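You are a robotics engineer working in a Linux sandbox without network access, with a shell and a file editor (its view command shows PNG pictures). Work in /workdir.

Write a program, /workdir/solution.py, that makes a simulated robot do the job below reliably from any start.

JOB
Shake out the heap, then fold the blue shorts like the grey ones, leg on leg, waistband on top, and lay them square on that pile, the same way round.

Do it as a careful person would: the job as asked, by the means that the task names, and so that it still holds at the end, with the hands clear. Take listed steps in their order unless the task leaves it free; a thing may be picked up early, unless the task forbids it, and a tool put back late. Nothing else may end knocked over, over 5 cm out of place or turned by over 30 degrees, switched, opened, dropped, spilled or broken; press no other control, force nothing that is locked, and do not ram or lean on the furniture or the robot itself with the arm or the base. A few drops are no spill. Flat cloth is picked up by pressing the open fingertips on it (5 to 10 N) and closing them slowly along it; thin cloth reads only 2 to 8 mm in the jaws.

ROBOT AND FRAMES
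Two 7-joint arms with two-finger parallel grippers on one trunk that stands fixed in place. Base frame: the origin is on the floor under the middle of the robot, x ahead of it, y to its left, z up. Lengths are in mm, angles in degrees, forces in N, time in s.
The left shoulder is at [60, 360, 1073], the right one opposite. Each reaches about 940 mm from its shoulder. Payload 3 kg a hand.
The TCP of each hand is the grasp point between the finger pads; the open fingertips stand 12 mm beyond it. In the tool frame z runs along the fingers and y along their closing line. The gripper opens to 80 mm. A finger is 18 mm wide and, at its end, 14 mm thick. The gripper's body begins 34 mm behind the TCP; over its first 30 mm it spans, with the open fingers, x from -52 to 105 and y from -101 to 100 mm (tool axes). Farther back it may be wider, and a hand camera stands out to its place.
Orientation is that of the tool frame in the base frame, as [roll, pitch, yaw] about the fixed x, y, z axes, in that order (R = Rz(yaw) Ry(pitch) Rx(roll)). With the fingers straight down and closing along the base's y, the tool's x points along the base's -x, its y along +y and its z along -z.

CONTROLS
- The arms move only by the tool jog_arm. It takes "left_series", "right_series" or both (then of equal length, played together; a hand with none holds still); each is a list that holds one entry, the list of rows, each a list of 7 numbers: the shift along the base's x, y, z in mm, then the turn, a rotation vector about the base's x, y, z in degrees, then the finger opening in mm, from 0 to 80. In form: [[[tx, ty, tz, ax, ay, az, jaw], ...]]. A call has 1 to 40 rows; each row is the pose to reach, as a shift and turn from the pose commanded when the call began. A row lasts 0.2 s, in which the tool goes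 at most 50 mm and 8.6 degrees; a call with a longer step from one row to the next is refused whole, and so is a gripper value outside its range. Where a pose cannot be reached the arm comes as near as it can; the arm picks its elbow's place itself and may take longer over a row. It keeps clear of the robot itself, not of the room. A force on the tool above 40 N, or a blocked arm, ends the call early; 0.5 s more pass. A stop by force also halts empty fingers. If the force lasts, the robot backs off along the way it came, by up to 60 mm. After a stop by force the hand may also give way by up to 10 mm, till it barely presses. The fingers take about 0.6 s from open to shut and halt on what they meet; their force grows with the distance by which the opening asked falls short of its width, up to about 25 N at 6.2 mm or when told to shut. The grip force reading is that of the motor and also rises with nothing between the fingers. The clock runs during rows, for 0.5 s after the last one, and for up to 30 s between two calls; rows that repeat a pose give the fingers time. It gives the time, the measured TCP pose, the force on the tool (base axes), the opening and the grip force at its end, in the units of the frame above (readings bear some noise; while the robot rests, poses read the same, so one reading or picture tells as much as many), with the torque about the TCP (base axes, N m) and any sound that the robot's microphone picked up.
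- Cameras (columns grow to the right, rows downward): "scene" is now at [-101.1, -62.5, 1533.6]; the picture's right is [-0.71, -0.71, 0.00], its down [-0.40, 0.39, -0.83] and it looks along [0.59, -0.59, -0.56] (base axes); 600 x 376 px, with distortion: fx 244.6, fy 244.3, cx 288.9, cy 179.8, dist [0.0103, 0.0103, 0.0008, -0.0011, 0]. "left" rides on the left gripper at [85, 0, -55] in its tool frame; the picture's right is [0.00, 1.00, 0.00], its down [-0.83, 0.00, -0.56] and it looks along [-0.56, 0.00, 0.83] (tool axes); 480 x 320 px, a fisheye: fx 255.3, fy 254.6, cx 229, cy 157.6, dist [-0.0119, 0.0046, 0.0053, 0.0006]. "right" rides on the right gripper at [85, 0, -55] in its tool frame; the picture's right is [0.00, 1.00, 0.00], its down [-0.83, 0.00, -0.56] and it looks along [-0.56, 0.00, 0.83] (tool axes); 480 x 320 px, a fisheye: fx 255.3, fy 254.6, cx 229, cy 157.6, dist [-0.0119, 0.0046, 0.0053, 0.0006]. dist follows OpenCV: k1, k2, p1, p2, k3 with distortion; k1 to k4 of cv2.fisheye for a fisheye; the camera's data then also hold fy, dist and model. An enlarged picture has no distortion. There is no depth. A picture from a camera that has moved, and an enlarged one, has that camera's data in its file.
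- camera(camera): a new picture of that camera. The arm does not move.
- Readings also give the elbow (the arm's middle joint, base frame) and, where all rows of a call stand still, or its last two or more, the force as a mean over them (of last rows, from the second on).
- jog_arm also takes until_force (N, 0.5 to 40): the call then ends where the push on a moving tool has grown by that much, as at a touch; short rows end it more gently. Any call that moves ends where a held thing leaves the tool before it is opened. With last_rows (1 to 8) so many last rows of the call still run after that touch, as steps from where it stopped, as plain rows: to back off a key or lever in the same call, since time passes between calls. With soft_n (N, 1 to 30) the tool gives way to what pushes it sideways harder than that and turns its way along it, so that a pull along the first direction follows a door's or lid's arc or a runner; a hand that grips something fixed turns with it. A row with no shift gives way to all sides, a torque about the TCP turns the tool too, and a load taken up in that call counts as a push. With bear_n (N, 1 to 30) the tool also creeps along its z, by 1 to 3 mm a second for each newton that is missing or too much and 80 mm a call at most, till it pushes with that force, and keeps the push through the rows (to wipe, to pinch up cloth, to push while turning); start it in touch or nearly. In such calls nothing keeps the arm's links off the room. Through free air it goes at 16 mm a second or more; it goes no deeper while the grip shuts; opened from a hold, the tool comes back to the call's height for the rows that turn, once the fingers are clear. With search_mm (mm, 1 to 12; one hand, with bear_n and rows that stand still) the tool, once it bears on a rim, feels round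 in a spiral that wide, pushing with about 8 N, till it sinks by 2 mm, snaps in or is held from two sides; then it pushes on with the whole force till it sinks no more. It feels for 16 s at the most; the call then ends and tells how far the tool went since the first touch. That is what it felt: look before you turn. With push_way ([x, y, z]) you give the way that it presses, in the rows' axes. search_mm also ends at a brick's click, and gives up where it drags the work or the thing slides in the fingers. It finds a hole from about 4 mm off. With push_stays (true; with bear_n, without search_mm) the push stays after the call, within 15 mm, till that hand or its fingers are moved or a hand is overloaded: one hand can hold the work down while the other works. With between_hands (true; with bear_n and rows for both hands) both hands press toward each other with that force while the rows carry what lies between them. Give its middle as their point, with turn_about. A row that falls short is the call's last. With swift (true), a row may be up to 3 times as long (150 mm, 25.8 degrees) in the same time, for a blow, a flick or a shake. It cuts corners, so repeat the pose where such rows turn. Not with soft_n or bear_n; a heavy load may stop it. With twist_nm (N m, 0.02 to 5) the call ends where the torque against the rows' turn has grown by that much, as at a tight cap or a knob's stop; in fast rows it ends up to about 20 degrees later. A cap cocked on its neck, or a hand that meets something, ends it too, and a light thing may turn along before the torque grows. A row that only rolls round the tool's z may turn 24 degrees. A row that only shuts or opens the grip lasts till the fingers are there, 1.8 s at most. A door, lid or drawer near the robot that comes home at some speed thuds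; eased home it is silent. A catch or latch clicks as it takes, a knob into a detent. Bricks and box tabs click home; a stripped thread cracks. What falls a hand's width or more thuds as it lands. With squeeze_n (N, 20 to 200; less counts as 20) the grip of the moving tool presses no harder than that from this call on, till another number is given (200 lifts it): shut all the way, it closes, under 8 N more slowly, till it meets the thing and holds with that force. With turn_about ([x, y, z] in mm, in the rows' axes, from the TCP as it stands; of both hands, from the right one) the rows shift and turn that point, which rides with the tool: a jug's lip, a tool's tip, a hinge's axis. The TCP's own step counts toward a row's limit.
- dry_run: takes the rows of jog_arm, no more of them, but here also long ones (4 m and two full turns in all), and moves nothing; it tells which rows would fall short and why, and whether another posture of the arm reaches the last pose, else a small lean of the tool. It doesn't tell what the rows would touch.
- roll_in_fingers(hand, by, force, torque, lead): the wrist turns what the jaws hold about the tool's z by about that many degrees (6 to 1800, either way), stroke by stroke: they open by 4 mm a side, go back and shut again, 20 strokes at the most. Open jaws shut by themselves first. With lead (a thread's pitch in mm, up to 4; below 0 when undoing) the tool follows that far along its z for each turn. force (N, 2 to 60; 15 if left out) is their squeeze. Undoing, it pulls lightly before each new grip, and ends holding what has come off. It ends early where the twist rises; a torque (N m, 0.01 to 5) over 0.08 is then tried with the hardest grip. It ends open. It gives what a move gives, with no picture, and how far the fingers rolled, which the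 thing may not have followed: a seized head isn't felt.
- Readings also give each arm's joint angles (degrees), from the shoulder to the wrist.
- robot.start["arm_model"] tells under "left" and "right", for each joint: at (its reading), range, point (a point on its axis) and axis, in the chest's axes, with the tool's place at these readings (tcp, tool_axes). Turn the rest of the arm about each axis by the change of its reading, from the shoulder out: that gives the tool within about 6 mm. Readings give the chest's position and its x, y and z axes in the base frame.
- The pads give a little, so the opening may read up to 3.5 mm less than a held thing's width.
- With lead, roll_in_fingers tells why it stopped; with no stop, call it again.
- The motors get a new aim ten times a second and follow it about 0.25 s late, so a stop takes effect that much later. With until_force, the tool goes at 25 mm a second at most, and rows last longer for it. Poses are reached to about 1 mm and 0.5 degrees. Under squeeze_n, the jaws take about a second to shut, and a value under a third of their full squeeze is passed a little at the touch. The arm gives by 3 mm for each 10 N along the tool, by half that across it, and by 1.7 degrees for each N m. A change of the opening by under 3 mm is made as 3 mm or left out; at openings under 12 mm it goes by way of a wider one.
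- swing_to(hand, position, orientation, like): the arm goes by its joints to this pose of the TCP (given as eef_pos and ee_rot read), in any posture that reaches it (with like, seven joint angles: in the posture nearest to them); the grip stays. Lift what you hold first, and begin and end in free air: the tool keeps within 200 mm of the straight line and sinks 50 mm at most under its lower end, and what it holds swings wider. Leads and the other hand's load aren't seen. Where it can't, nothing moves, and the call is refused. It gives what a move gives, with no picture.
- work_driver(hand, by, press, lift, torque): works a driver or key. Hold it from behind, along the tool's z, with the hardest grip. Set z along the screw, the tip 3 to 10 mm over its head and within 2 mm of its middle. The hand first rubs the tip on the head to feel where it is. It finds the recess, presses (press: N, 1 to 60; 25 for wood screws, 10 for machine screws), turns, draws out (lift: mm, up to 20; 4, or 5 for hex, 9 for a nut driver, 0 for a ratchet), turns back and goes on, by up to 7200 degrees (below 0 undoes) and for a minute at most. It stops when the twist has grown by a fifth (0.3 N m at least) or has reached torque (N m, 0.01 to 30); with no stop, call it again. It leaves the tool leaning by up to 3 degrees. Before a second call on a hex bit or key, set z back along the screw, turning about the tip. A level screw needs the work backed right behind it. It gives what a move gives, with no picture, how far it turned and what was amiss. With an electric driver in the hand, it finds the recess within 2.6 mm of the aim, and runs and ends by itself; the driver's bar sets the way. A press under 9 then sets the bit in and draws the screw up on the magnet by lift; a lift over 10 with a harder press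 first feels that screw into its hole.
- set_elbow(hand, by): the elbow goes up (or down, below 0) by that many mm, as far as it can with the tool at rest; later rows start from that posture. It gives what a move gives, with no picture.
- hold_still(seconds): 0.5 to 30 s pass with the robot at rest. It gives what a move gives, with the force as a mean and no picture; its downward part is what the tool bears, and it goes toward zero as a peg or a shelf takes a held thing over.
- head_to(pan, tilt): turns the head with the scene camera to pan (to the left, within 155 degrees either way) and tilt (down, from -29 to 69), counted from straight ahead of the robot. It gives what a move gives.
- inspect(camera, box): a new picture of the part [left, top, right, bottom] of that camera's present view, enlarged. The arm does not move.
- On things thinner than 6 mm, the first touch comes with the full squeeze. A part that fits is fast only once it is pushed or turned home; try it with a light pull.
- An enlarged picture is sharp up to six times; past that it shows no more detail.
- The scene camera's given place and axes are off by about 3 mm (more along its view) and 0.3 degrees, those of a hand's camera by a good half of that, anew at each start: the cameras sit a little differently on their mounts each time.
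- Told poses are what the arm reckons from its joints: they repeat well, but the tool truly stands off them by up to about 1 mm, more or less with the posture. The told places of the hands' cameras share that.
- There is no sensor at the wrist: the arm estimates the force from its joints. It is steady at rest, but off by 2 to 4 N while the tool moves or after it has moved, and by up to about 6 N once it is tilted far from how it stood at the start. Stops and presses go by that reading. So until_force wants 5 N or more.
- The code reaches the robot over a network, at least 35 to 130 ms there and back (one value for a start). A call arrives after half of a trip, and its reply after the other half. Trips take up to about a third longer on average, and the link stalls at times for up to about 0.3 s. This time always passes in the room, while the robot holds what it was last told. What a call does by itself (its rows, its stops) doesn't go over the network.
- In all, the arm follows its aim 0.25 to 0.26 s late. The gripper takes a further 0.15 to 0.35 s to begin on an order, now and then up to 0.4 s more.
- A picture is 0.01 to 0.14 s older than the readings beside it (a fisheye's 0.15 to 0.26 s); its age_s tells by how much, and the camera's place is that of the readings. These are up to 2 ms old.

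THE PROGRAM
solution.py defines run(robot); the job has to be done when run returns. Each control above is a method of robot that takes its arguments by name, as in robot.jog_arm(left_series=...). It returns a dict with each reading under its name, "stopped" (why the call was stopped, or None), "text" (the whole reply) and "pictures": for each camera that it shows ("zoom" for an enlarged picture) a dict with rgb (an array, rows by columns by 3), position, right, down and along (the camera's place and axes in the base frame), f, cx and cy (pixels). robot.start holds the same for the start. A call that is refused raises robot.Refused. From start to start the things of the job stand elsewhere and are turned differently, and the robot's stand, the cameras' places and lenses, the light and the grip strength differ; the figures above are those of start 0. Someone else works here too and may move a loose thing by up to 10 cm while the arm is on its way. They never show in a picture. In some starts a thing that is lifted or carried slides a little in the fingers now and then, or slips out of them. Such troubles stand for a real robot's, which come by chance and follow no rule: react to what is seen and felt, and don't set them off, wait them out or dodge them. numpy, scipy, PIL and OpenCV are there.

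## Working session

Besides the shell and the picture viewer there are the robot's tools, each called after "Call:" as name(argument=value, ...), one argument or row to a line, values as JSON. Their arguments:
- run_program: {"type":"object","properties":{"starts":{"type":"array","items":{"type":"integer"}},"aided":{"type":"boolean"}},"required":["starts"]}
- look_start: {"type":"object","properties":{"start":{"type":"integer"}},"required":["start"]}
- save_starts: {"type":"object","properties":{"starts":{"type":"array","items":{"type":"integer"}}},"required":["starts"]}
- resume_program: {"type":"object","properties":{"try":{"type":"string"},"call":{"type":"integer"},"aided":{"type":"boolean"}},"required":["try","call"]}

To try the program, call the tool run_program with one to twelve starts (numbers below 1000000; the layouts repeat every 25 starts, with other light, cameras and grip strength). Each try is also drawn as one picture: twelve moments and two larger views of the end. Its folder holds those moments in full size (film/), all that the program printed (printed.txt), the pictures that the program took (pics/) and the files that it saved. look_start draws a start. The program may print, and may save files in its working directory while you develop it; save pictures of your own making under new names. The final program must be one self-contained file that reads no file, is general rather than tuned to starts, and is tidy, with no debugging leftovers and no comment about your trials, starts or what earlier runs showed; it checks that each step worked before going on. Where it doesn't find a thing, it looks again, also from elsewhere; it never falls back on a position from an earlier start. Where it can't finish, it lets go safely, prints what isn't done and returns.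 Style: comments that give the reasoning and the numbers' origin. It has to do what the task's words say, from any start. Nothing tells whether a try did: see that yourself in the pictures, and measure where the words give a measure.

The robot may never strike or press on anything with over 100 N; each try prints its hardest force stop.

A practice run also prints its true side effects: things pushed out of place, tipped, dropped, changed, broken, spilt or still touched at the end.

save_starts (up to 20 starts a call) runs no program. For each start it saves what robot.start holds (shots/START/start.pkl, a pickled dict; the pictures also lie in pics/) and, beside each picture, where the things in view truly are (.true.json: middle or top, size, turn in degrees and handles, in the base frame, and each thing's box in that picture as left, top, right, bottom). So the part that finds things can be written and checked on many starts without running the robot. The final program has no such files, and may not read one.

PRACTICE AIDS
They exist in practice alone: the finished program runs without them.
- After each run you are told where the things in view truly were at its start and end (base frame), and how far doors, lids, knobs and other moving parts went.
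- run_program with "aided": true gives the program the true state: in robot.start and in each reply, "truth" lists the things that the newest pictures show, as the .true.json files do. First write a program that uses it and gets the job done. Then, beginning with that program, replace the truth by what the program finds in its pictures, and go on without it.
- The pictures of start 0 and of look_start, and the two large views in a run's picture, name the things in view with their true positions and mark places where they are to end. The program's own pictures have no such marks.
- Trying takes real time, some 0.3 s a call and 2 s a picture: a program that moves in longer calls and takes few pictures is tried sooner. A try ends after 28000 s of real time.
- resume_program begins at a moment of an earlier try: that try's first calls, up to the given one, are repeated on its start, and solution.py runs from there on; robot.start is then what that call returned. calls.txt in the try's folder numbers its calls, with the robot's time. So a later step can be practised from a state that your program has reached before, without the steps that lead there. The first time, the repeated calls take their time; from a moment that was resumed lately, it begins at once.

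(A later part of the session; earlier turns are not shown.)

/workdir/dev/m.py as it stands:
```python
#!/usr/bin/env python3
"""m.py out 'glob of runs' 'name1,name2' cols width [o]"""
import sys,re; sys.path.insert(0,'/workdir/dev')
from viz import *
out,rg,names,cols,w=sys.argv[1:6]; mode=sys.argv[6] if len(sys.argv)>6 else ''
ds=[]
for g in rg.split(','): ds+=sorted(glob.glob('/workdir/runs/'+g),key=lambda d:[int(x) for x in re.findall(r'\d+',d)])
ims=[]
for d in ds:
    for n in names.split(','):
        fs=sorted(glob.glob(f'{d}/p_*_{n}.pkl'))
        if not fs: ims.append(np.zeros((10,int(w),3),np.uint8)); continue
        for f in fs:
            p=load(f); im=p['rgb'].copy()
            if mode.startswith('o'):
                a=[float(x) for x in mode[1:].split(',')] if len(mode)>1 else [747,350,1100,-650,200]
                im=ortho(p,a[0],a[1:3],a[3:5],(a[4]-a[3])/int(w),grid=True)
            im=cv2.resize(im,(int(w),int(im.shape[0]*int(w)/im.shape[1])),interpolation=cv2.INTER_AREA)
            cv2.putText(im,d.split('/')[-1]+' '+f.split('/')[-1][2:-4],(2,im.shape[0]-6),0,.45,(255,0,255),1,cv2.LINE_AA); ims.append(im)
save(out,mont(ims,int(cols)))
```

View /workdir/v1.png

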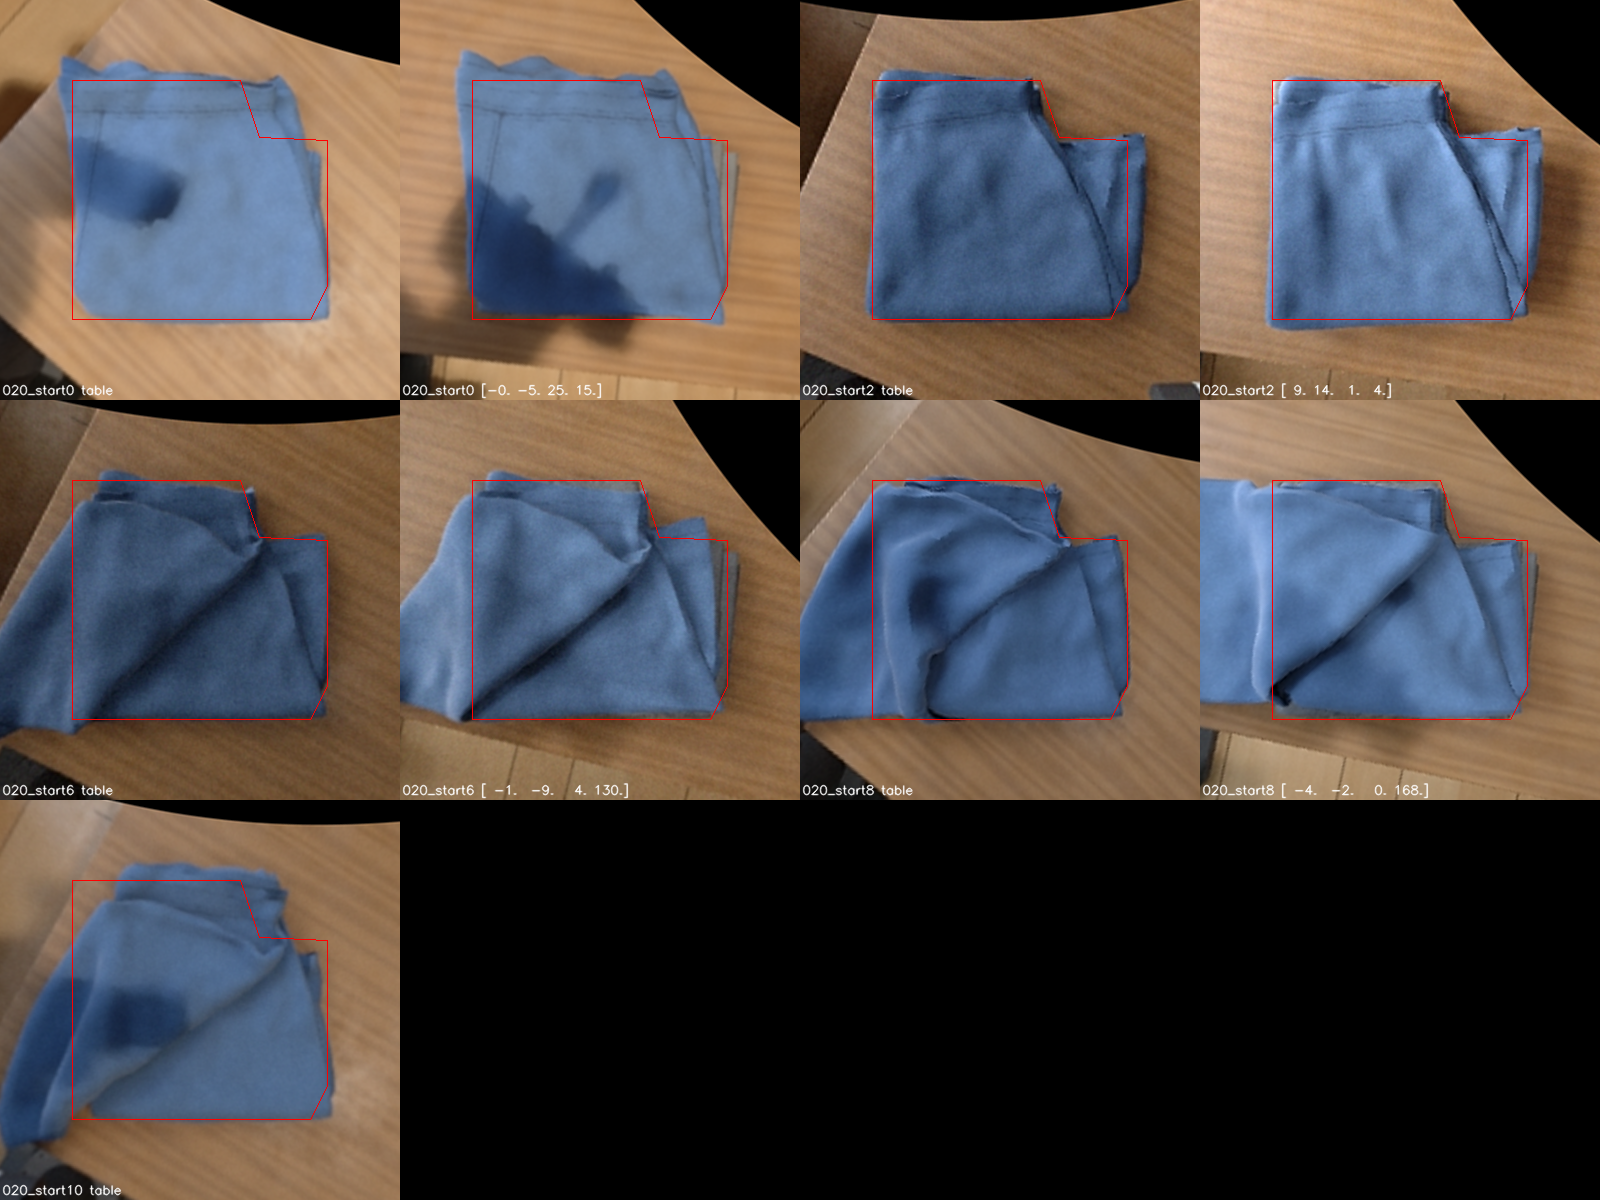

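View /workdir/v2.png

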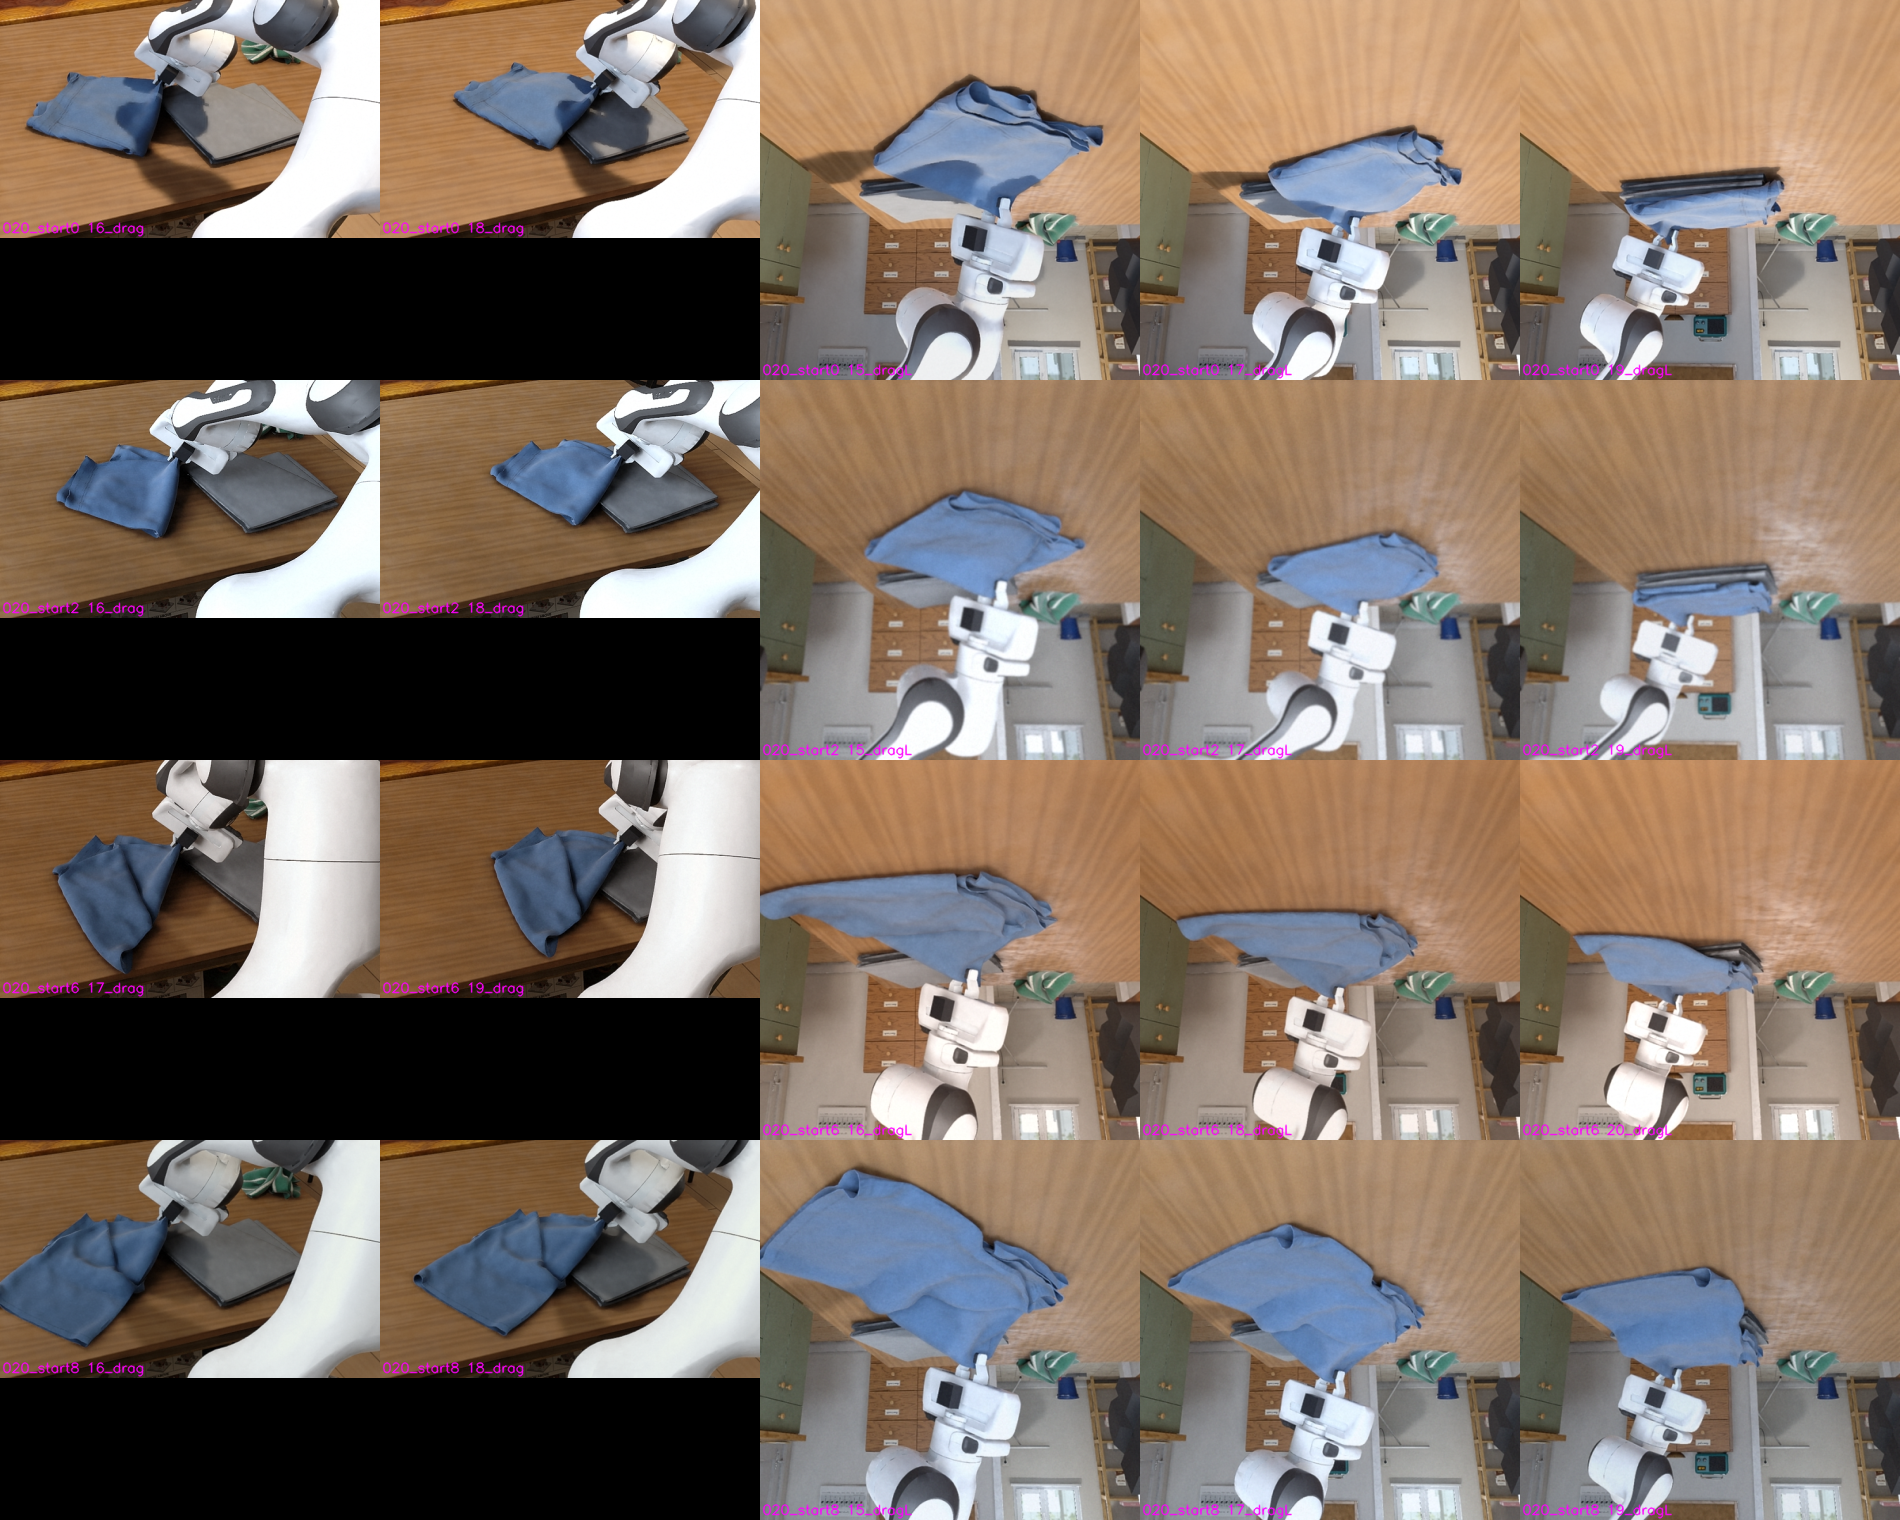

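```bash
cd /workdir; python3 dev/m.py v1.png '020_start[025689],020_start1[01]' takefarcorners,foldlegonleg,takefoldedband 6 320 o750,330,830,-520,200;  python3 dev/m.py v2.png '020_start[0268],020_start10' strip 5 380; for k in 0 5 9 11 10; do echo == $k; grep -A14 "PIC.*takefarcorners" runs/020_start$k/log.txt | tail -15 | cut -c1-170; done
```

```text
== 0
38   PIC 9 takefarcorners ([[578, -470, 787], [547, 131, 720], [718, 4, 751], [720, -362, 756]], 'neck', [727.0, -177.0, 748.0], 'open', 0.62, 'top', 799.0)
>> far corners [721.   0.] [ 731. -354.]: 354 mm apart, edge bulges 5 mm
39 99.5 take_far_corners take l:[702, -19, 782] F[0, 3, -1] w69.6 r:[711, -336, 781] F[0, 2, 2] w69.8 
40 101.4 take_far_corners pinch l:[702, -19, 760] F[0, 2, 2] w69.5 7 (left hand): the force on the tool changed by as much as w
41 104.2 take_far_corners pinch l:[703, -19, 760] F[0, 2, 10] w4.3 
42 106.2 take_far_corners pinch r:[711, -336, 761] F[1, 2, 2] w69.8 7 (right hand): the force on the tool changed by as much as 
43 109.3 take_far_corners pinch r:[711, -335, 760] F[0, 2, 10] w3.3 
44 112.9 shake_out hold_up l:[480, -40, 1269] F[2, 2, 0] w4.3 r:[480, -340, 1266] F[1, 1, 0] w3.1 
45 114.5 shake_out tighten l:[480, -25, 1269] F[0, 0, -1] w4.3 r:[480, -355, 1265] F[-2, 5, 1] w3.1 5 (right hand): the force on the tool changed by as much as 
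46 115.3 shake_out tighten l:[480, -28, 1269] F[0, 2, 0] w4.3 r:[479, -353, 1266] F[2, 2, 0] w3.1 
47 117.6 shake_out shake l:[480, -28, 1269] F[2, 2, -1] w4.3 r:[479, -352, 1266] F[-1, 2, 1] w3.1 
>> waistband held: 330 mm between the hands
48 124.2 fold_leg_on_leg both l:[356, -28, 791] F[1, 2, 2] w4.0 r:[354, -352, 790] F[1, 1, 3] w3.1 
49 126.8 fold_leg_on_leg both l:[328, 50, 1024] F[1, 0, -2] w4.0 r:[329, -274, 1024] F[-2, 2, -1] w3.1 
50 130.6 fold_leg_on_leg both l:[645, 50, 773] F[-1, 1, 0] w4.0 r:[645, -274, 773] F[-1, 2, 2] w3.1 
== 5
56   PIC 12 takefarcorners ([[571, -405, 811], [577, 158, 724], [748, 44, 752], [747, -322, 761]], 'neck', [758.0, -132.0, 748.0], 'open', 0.64, 'top', 816.0)
>> far corners [769.  38.] [ 771. -326.]: 364 mm apart, edge bulges 9 mm
57 141.1 take_far_corners take l:[750, 20, 781] F[0, 0, 1] w69.7 r:[751, -308, 780] F[-1, 2, 0] w70.0 
58 143.1 take_far_corners pinch l:[750, 20, 762] F[-1, 0, 2] w69.7 7 (left hand): the force on the tool changed by as much as w
59 145.1 take_far_corners pinch l:[751, 17, 765] F[-3, -2, 10] w2.0 
60 147.1 take_far_corners pinch r:[751, -308, 761] F[-2, 2, 1] w70.0 7 (right hand): the force on the tool changed by as much as 
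61 149.1 take_far_corners pinch r:[752, -308, 760] F[-2, 1, 9] w9.2 
62 152.8 shake_out hold_up l:[480, -40, 1269] F[0, 0, -2] w2.0 r:[479, -340, 1264] F[0, 1, -1] w2.9 
63 154.9 shake_out tighten l:[480, -16, 1268] F[-1, -3, -3] w2.0 r:[479, -364, 1264] F[-1, 3, 0] w2.9 7 (left hand): the force on the tool changed by as much as w
64 155.7 shake_out tighten l:[481, -18, 1268] F[-2, 0, -2] w2.0 r:[479, -362, 1264] F[0, 1, -2] w2.9 
65 157.9 shake_out shake l:[481, -18, 1268] F[1, 1, 0] w2.0 r:[478, -362, 1264] F[-2, 1, -1] w2.9 
>> waistband held: 348 mm between the hands
66 164.5 fold_leg_on_leg both l:[355, -18, 790] F[0, -1, 0] w2.0 r:[355, -362, 791] F[0, 2, 1] w2.9 
67 167.1 fold_leg_on_leg both l:[328, 60, 1023] F[0, -2, -1] w2.0 r:[328, -283, 1024] F[-1, 1, 0] w2.9 
68 170.9 fold_leg_on_leg both l:[644, 60, 773] F[-2, 0, 1] w2.0 r:[645, -284, 773] F[-3, 1, 1] w2.9 
== 9
38   PIC 9 takefarcorners ([[601, -432, 771], [558, 130, 725], [732, -17, 752], [715, -380, 757]], 'neck', [731.0, -198.0, 750.0], 'open', 0.61, 'top', 796.0)
>> far corners [743. -24.] [ 737. -384.]: 360 mm apart, edge bulges 2 mm
39 100.7 take_far_corners take l:[722, -41, 780] F[1, 1, 0] w69.8 r:[718, -365, 782] F[0, 0, 0] w70.1 
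40 102.6 take_far_corners pinch l:[723, -41, 762] F[0, 1, 0] w69.8 7 (left hand): the force on the tool changed by as much as w
41 104.5 take_far_corners pinch l:[724, -42, 763] F[-2, 2, 10] w4.5 
42 106.5 take_far_corners pinch r:[718, -365, 761] F[0, 1, 0] w70.1 7 (right hand): the force on the tool changed by as much as 
43 108.8 take_far_corners pinch r:[720, -366, 760] F[-1, -1, 10] w2.2 
44 112.4 shake_out hold_up l:[480, -39, 1266] F[0, 0, -2] w2.9 r:[478, -340, 1263] F[-1, 0, -1] w1.9 
45 114.2 shake_out tighten l:[479, -20, 1266] F[0, -3, -2] w2.9 r:[478, -358, 1263] F[-1, 4, -2] w1.9 6 (right hand): the force on the tool changed by as much as 
46 115.1 shake_out tighten l:[480, -22, 1266] F[1, 0, -1] w2.9 r:[478, -356, 1264] F[0, 2, -2] w1.9 
47 117.3 shake_out shake l:[480, -23, 1266] F[0, 0, -2] w2.9 r:[478, -356, 1263] F[-2, 1, -2] w1.9 
>> waistband held: 338 mm between the hands
48 124.1 fold_leg_on_leg both l:[354, -23, 790] F[0, 0, 0] w2.9 r:[355, -357, 790] F[-2, 2, -1] w1.9 Jr[59, 11, -51, 164, 26, 23, -107] 
49 126.8 fold_leg_on_leg both l:[329, 55, 1025] F[1, 1, -2] w2.9 r:[329, -278, 1024] F[0, 1, 0] w1.9 
50 130.6 fold_leg_on_leg both l:[645, 55, 773] F[-1, 0, 0] w2.9 r:[645, -278, 772] F[-2, 0, -1] w2.2 
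== 11
38   PIC 9 takefarcorners ([[597, -443, 767], [550, 136, 735], [743, -21, 750], [721, -385, 754]], 'neck', [743.0, -203.0, 748.0], 'open', 0.62, 'top', 793.0)
>> far corners [765. -26.] [ 749. -386.]: 360 mm apart, edge bulges 8 mm
39 100.1 take_far_corners take l:[744, -42, 781] F[-2, 0, 2] w70.0 r:[730, -366, 782] F[-2, 2, 2] w69.8 
40 102.0 take_far_corners pinch l:[744, -42, 762] F[0, -1, 2] w69.8 7 (left hand): the force on the tool changed by as much as w
41 104.3 take_far_corners pinch l:[744, -43, 761] F[-4, -1, 10] w10.4 
42 106.5 take_far_corners pinch r:[730, -367, 758] F[-1, 2, 1] w69.7 8 (right hand): the force on the tool changed by as much as 
43 108.6 take_far_corners pinch r:[730, -367, 758] F[-4, 1, 9] w10.4 
44 112.4 shake_out hold_up l:[480, -40, 1269] F[1, -2, -1] w10.1 r:[480, -340, 1265] F[0, 2, 0] w10.4 
45 114.2 shake_out tighten l:[480, -18, 1268] F[-1, -5, 0] w9.5 r:[480, -361, 1265] F[0, 4, -1] w10.3 7 (left hand): the force on the tool changed by as much as w
46 115.0 shake_out tighten l:[481, -20, 1269] F[0, -2, 0] w8.9 r:[480, -359, 1265] F[0, 2, 0] w10.3 
47 117.1 shake_out shake l:[480, -20, 1268] F[-1, -3, 0] w8.8 r:[480, -359, 1265] F[1, 3, -1] w10.3 
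>> waistband held: 343 mm between the hands
48 123.9 fold_leg_on_leg both l:[355, -21, 791] F[-1, -1, 1] w8.7 r:[355, -360, 791] F[0, 3, 1] w10.1 
49 126.4 fold_leg_on_leg both l:[328, 58, 1023] F[0, -2, -1] w8.7 r:[327, -281, 1023] F[0, 4, -2] w10.0 
50 130.2 fold_leg_on_leg both l:[645, 57, 773] F[-1, -3, 0] w8.7 r:[645, -280, 773] F[1, 4, 1] w10.1 
== 10
38   PIC 9 takefarcorners ([[597, -398, 757], [542, 124, 702], [725, 30, 755], [736, -336, 758]], 'neck', [739.0, -154.0, 749.0], 'open', 0.62, 'top', 792.0)
>> far corners [729.  28.] [ 743. -332.]: 360 mm apart, edge bulges 2 mm
39 95.7 take_far_corners take l:[710, 9, 781] F[-2, 1, 1] w70.3 r:[722, -315, 781] F[-1, 0, 0] w68.9 
40 97.7 take_far_corners pinch l:[710, 8, 761] F[-3, 3, 3] w70.3 7 (left hand): the force on the tool changed by as much as w
41 101.0 take_far_corners pinch l:[711, 8, 760] F[-2, 1, 9] w3.8 
42 103.0 take_far_corners pinch r:[722, -315, 761] F[-1, 0, 0] w68.9 7 (right hand): the force on the tool changed by as much as 
43 106.3 take_far_corners pinch r:[724, -314, 761] F[-1, 1, 10] w4.5 
44 110.0 shake_out hold_up l:[480, -40, 1268] F[-2, 2, -1] w3.5 r:[479, -341, 1264] F[0, 1, -1] w3.1 
45 111.7 shake_out tighten l:[480, -22, 1269] F[-2, -1, -1] w3.5 r:[478, -358, 1263] F[-2, 3, -1] w3.1 5 (left hand): the force on the tool changed by as much as w
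46 112.4 shake_out tighten l:[480, -26, 1269] F[-1, 1, -1] w3.5 r:[478, -355, 1264] F[-2, 1, 0] w3.1 
47 114.7 shake_out shake l:[480, -26, 1269] F[-1, 1, 0] w3.5 r:[478, -354, 1264] F[1, 0, -1] w3.1 
>> waistband held: 335 mm between the hands
48 121.5 fold_leg_on_leg both l:[355, -26, 790] F[1, 2, 0] w3.5 r:[356, -354, 790] F[0, 1, 0] w3.1 
49 124.0 fold_leg_on_leg both l:[328, 53, 1024] F[0, 1, -1] w3.5 r:[328, -277, 1023] F[0, 1, -1] w3.1 
50 127.8 fold_leg_on_leg both l:[645, 53, 773] F[-1, 3, 0] w3.5 r:[645, -277, 774] F[-2, 0, 1] w3.1 
```

View /workdir/v1.png

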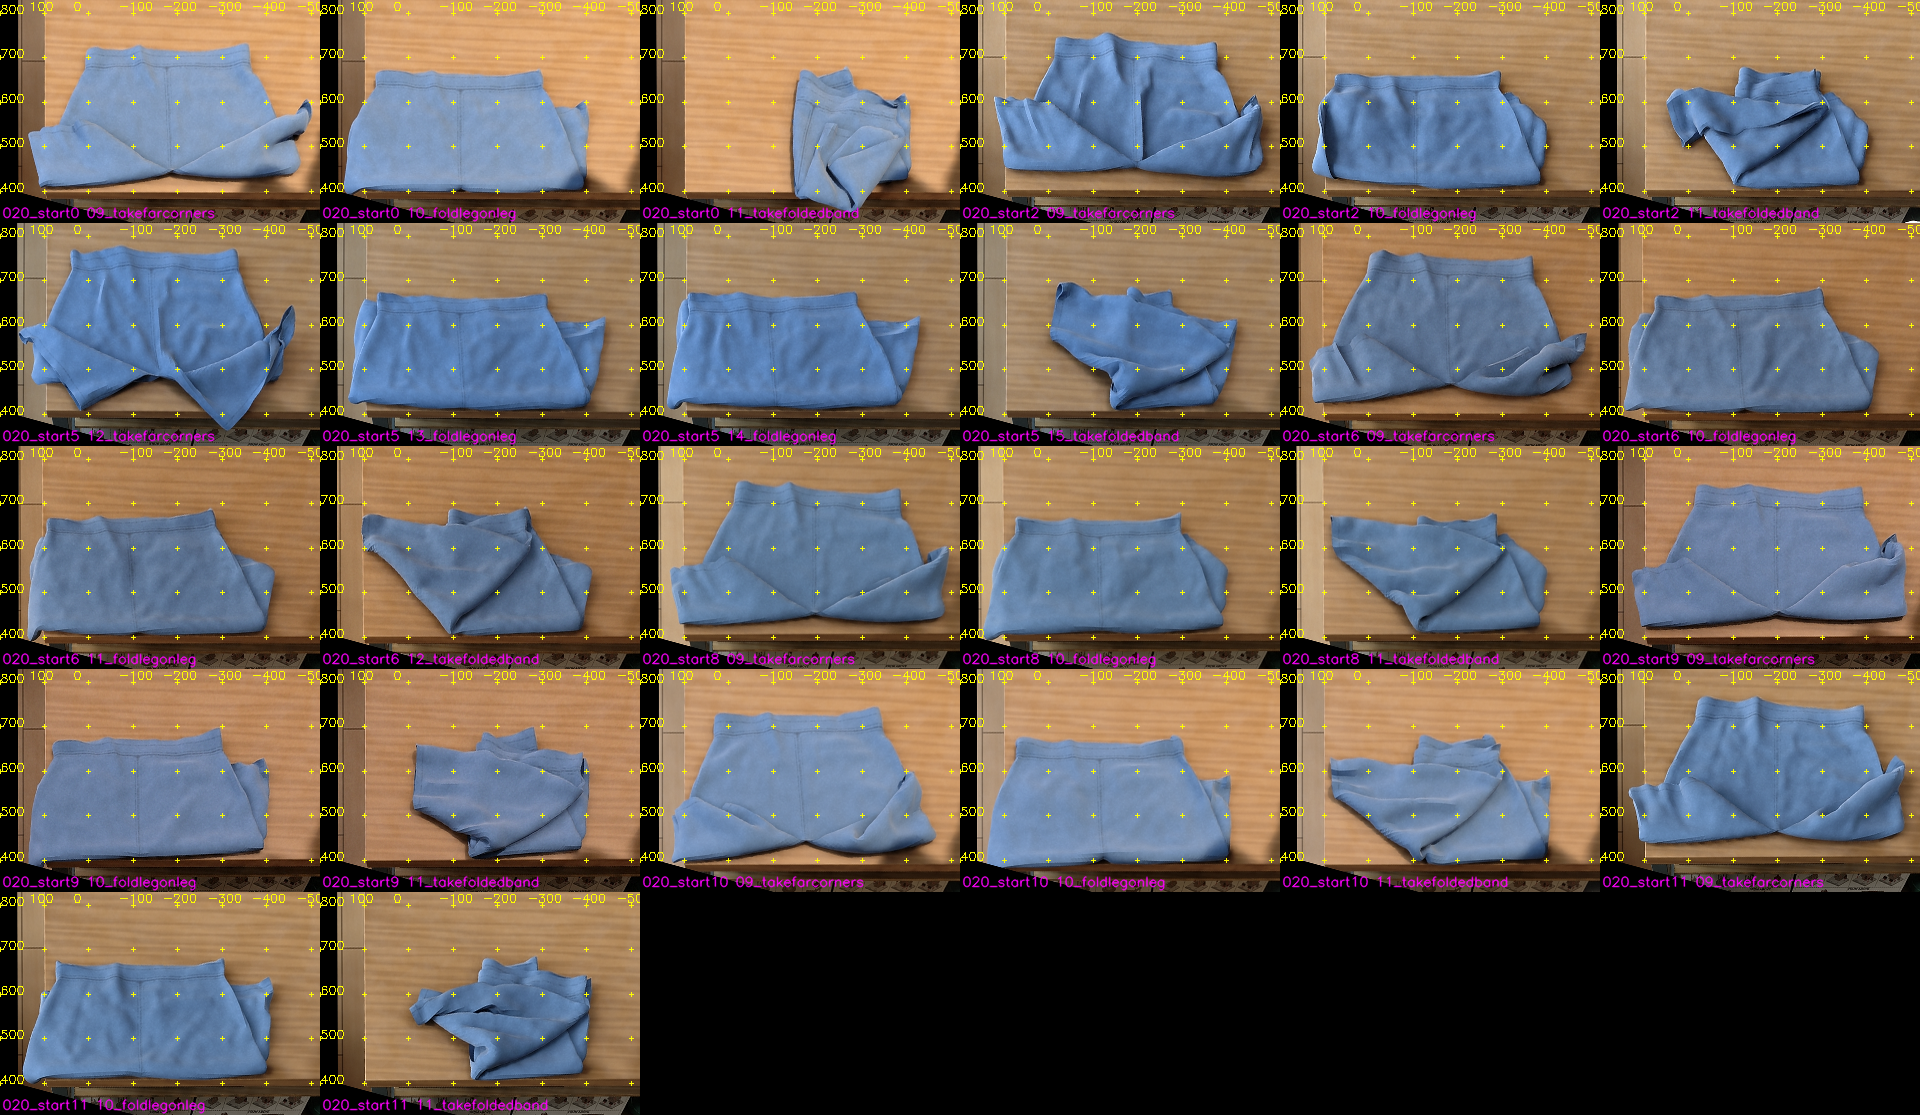

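View /workdir/v2.png

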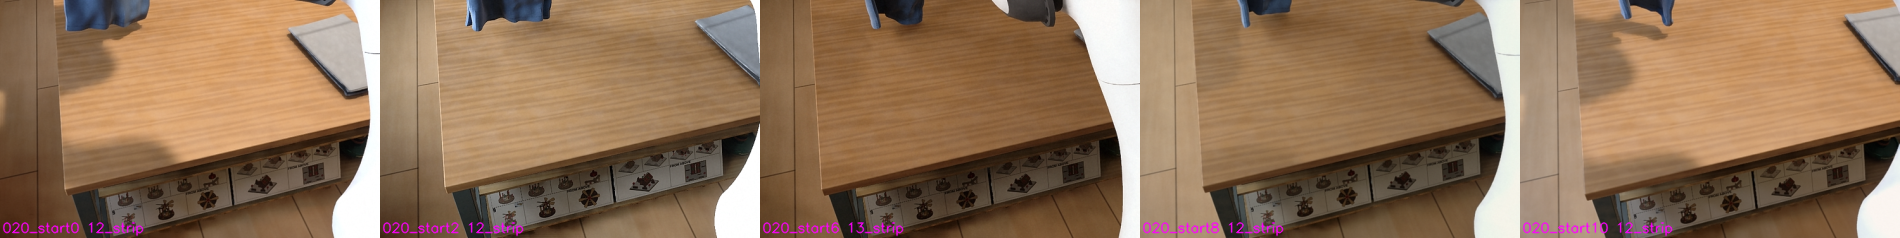

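```bash
cd /workdir; for k in 0 2 6 8 9 10 11; do echo == $k; grep -A9 "PIC.*foldlegonleg" runs/020_start$k/log.txt | tail -10 | cut -c1-130 | grep -v "park\|take r"; done; python3 dev/m.py v1.png '016_start[0-7]' part,shifted,fold 6 320 o750,330,830,-520,200; grep -h "shifted\|folded" runs/016_start[0-7]/printed.txt | cut -c1-160
```

```text
== 0
54   PIC 10 foldlegonleg ([[598, -396, 759], [528, 91, 754], [661, 71, 747], [666, -299, 754]], 'neck', [674.0, -119.0, 747.0], 'o
>> waistband lies 467 mm wide at [667.  70.] [ 601. -392.]
56 143.2 fold_leg_on_leg pinch r:[592, 93, 762] F[-2, 1, 3] w49.5 7 (right hand): the force on the tool changed by as much as 
57 145.4 fold_leg_on_leg pinch r:[592, 93, 762] F[1, 1, 5] w5.0 
58 150.6 fold_leg_on_leg go r:[525, -372, 778] F[-2, 4, 3] w4.6 
59 151.8 fold_leg_on_leg release r:[525, -372, 778] F[-2, 3, 2] w39.8 
60 152.8 fold_leg_on_leg release r:[517, -425, 772] F[0, 3, 2] w39.8 
62   PIC 11 takefoldedband ([[616, -396, 758], [483, -310, 766], [589, -380, 767], [674, -273, 754]], 'neck', [644.0, -213.0, 757.
== 2
54   PIC 10 foldlegonleg ([[522, -327, 746], [500, 6, 746], [649, 71, 746], [652, -286, 751]], 'neck', [660.0, -108.0, 747.0], 'op
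>> waistband lies 362 mm wide at [661.  72.] [ 669. -290.]
56 141.5 fold_leg_on_leg pinch r:[583, 99, 765] F[0, -2, 0] w48.9 6 (right hand): the force on the tool changed by as much as 
57 144.5 fold_leg_on_leg pinch r:[583, 100, 762] F[0, 1, 6] w2.3 
58 149.4 fold_leg_on_leg go r:[591, -299, 778] F[0, 0, 2] w2.3 
59 150.6 fold_leg_on_leg release r:[591, -299, 778] F[0, -1, 1] w40.3 
60 151.6 fold_leg_on_leg release r:[592, -353, 772] F[-2, 0, 0] w40.3 
62   PIC 11 takefoldedband ([[522, -329, 746], [497, 15, 750], [648, -271, 775], [655, -286, 750]], 'neck', [663.0, -112.0, 754.0]
== 6
61   PIC 11 foldlegonleg ([[526, -376, 747], [589, 102, 724], [662, 87, 751], [674, -275, 757]], 'neck', [670.0, -93.0, 747.0], 'o
>> waistband lies 363 mm wide at [665.  90.] [ 687. -272.]
63 162.4 fold_leg_on_leg pinch r:[586, 102, 761] F[-1, 0, 2] w50.0 7 (right hand): the force on the tool changed by as much as 
64 165.2 fold_leg_on_leg pinch r:[586, 102, 763] F[0, 1, 8] w4.1 
65 169.8 fold_leg_on_leg go r:[608, -271, 778] F[-2, 2, 2] w2.8 
66 171.0 fold_leg_on_leg release r:[609, -271, 778] F[-2, 1, 2] w39.7 
67 172.2 fold_leg_on_leg release r:[612, -327, 773] F[0, 1, 1] w39.7 
69   PIC 12 takefoldedband ([[526, -372, 747], [657, 97, 760], [661, -260, 776], [677, -265, 757]], 'neck', [673.0, -96.0, 762.0],
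== 8
54   PIC 10 foldlegonleg ([[524, -330, 746], [562, 102, 719], [652, 70, 753], [652, -292, 752]], 'neck', [659.0, -121.0, 747.0], '
>> waistband lies 362 mm wide at [669.  70.] [ 677. -292.]
56 140.7 fold_leg_on_leg pinch r:[591, 99, 763] F[1, 0, 1] w51.7 7 (right hand): the force on the tool changed by as much as 
57 143.9 fold_leg_on_leg pinch r:[591, 99, 762] F[0, -2, 6] w2.1 
58 148.7 fold_leg_on_leg go r:[599, -303, 778] F[-1, 1, 1] w2.1 
59 149.9 fold_leg_on_leg release r:[599, -303, 778] F[0, 0, 1] w40.1 
60 150.9 fold_leg_on_leg release r:[600, -358, 772] F[1, 1, -1] w40.1 
62   PIC 11 takefoldedband ([[524, -330, 746], [654, 80, 761], [637, -279, 785], [653, -285, 754]], 'neck', [654.0, -116.0, 761.0]
== 9
54   PIC 10 foldlegonleg ([[616, -385, 760], [521, 89, 747], [663, 80, 748], [676, -287, 761]], 'neck', [673.0, -106.0, 747.0], 'o
>> waistband lies 466 mm wide at [665.  74.] [ 627. -390.]
56 143.1 fold_leg_on_leg pinch r:[588, 91, 762] F[0, 0, 1] w49.9 7 (right hand): the force on the tool changed by as much as 
57 145.6 fold_leg_on_leg pinch r:[588, 91, 762] F[-1, 1, 6] w3.2 
58 150.8 fold_leg_on_leg go r:[550, -372, 778] F[0, 2, 0] w3.2 
59 152.2 fold_leg_on_leg release r:[550, -372, 777] F[0, 1, -1] w40.3 
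60 153.1 fold_leg_on_leg release r:[545, -427, 772] F[0, 2, -1] w40.3 
62   PIC 11 takefoldedband ([[618, -390, 759], [649, -15, 761], [621, -377, 770], [679, -274, 761]], 'neck', [653.0, -217.0, 755.0
== 10
54   PIC 10 foldlegonleg ([[591, -402, 764], [567, 102, 666], [666, 72, 753], [673, -294, 754]], 'neck', [679.0, -114.0, 747.0], '
>> waistband lies 358 mm wide at [673.  70.] [ 677. -288.]
56 140.7 fold_leg_on_leg pinch r:[596, 82, 760] F[0, -1, 2] w50.0 7 (right hand): the force on the tool changed by as much as 
57 143.4 fold_leg_on_leg pinch r:[596, 82, 761] F[0, 0, 6] w3.1 
58 148.0 fold_leg_on_leg go r:[598, -279, 778] F[-1, 1, 1] w3.1 
59 153.5 fold_leg_on_leg release r:[598, -279, 778] F[0, 0, 1] w40.2 
60 154.5 fold_leg_on_leg release r:[599, -334, 772] F[-1, 0, -1] w40.2 
62   PIC 11 takefoldedband ([[590, -401, 765], [631, 84, 760], [645, -283, 780], [678, -277, 753]], 'neck', [676.0, -123.0, 768.0]
== 11
54   PIC 10 foldlegonleg ([[614, -393, 760], [593, 93, 666], [655, 72, 753], [657, -294, 751]], 'neck', [660.0, -116.0, 747.0], 'o
>> waistband lies 473 mm wide at [673.  70.] [ 637. -402.]
56 142.3 fold_leg_on_leg pinch r:[597, 93, 760] F[0, 2, 2] w50.0 8 (right hand): the force on the tool changed by as much as 
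57 144.2 fold_leg_on_leg pinch r:[597, 92, 760] F[-1, 1, 6] w2.4 
58 149.4 fold_leg_on_leg go r:[559, -391, 778] F[0, 1, -1] w2.4 
59 150.5 fold_leg_on_leg release r:[559, -391, 779] F[0, 1, 1] w40.4 
60 151.5 fold_leg_on_leg release r:[555, -446, 773] F[2, 2, 0] w40.4 
62   PIC 11 takefoldedband ([[616, -401, 755], [532, -7, 772], [614, -390, 767], [659, -283, 754]], 'neck', [645.0, -216.0, 758.0]
```

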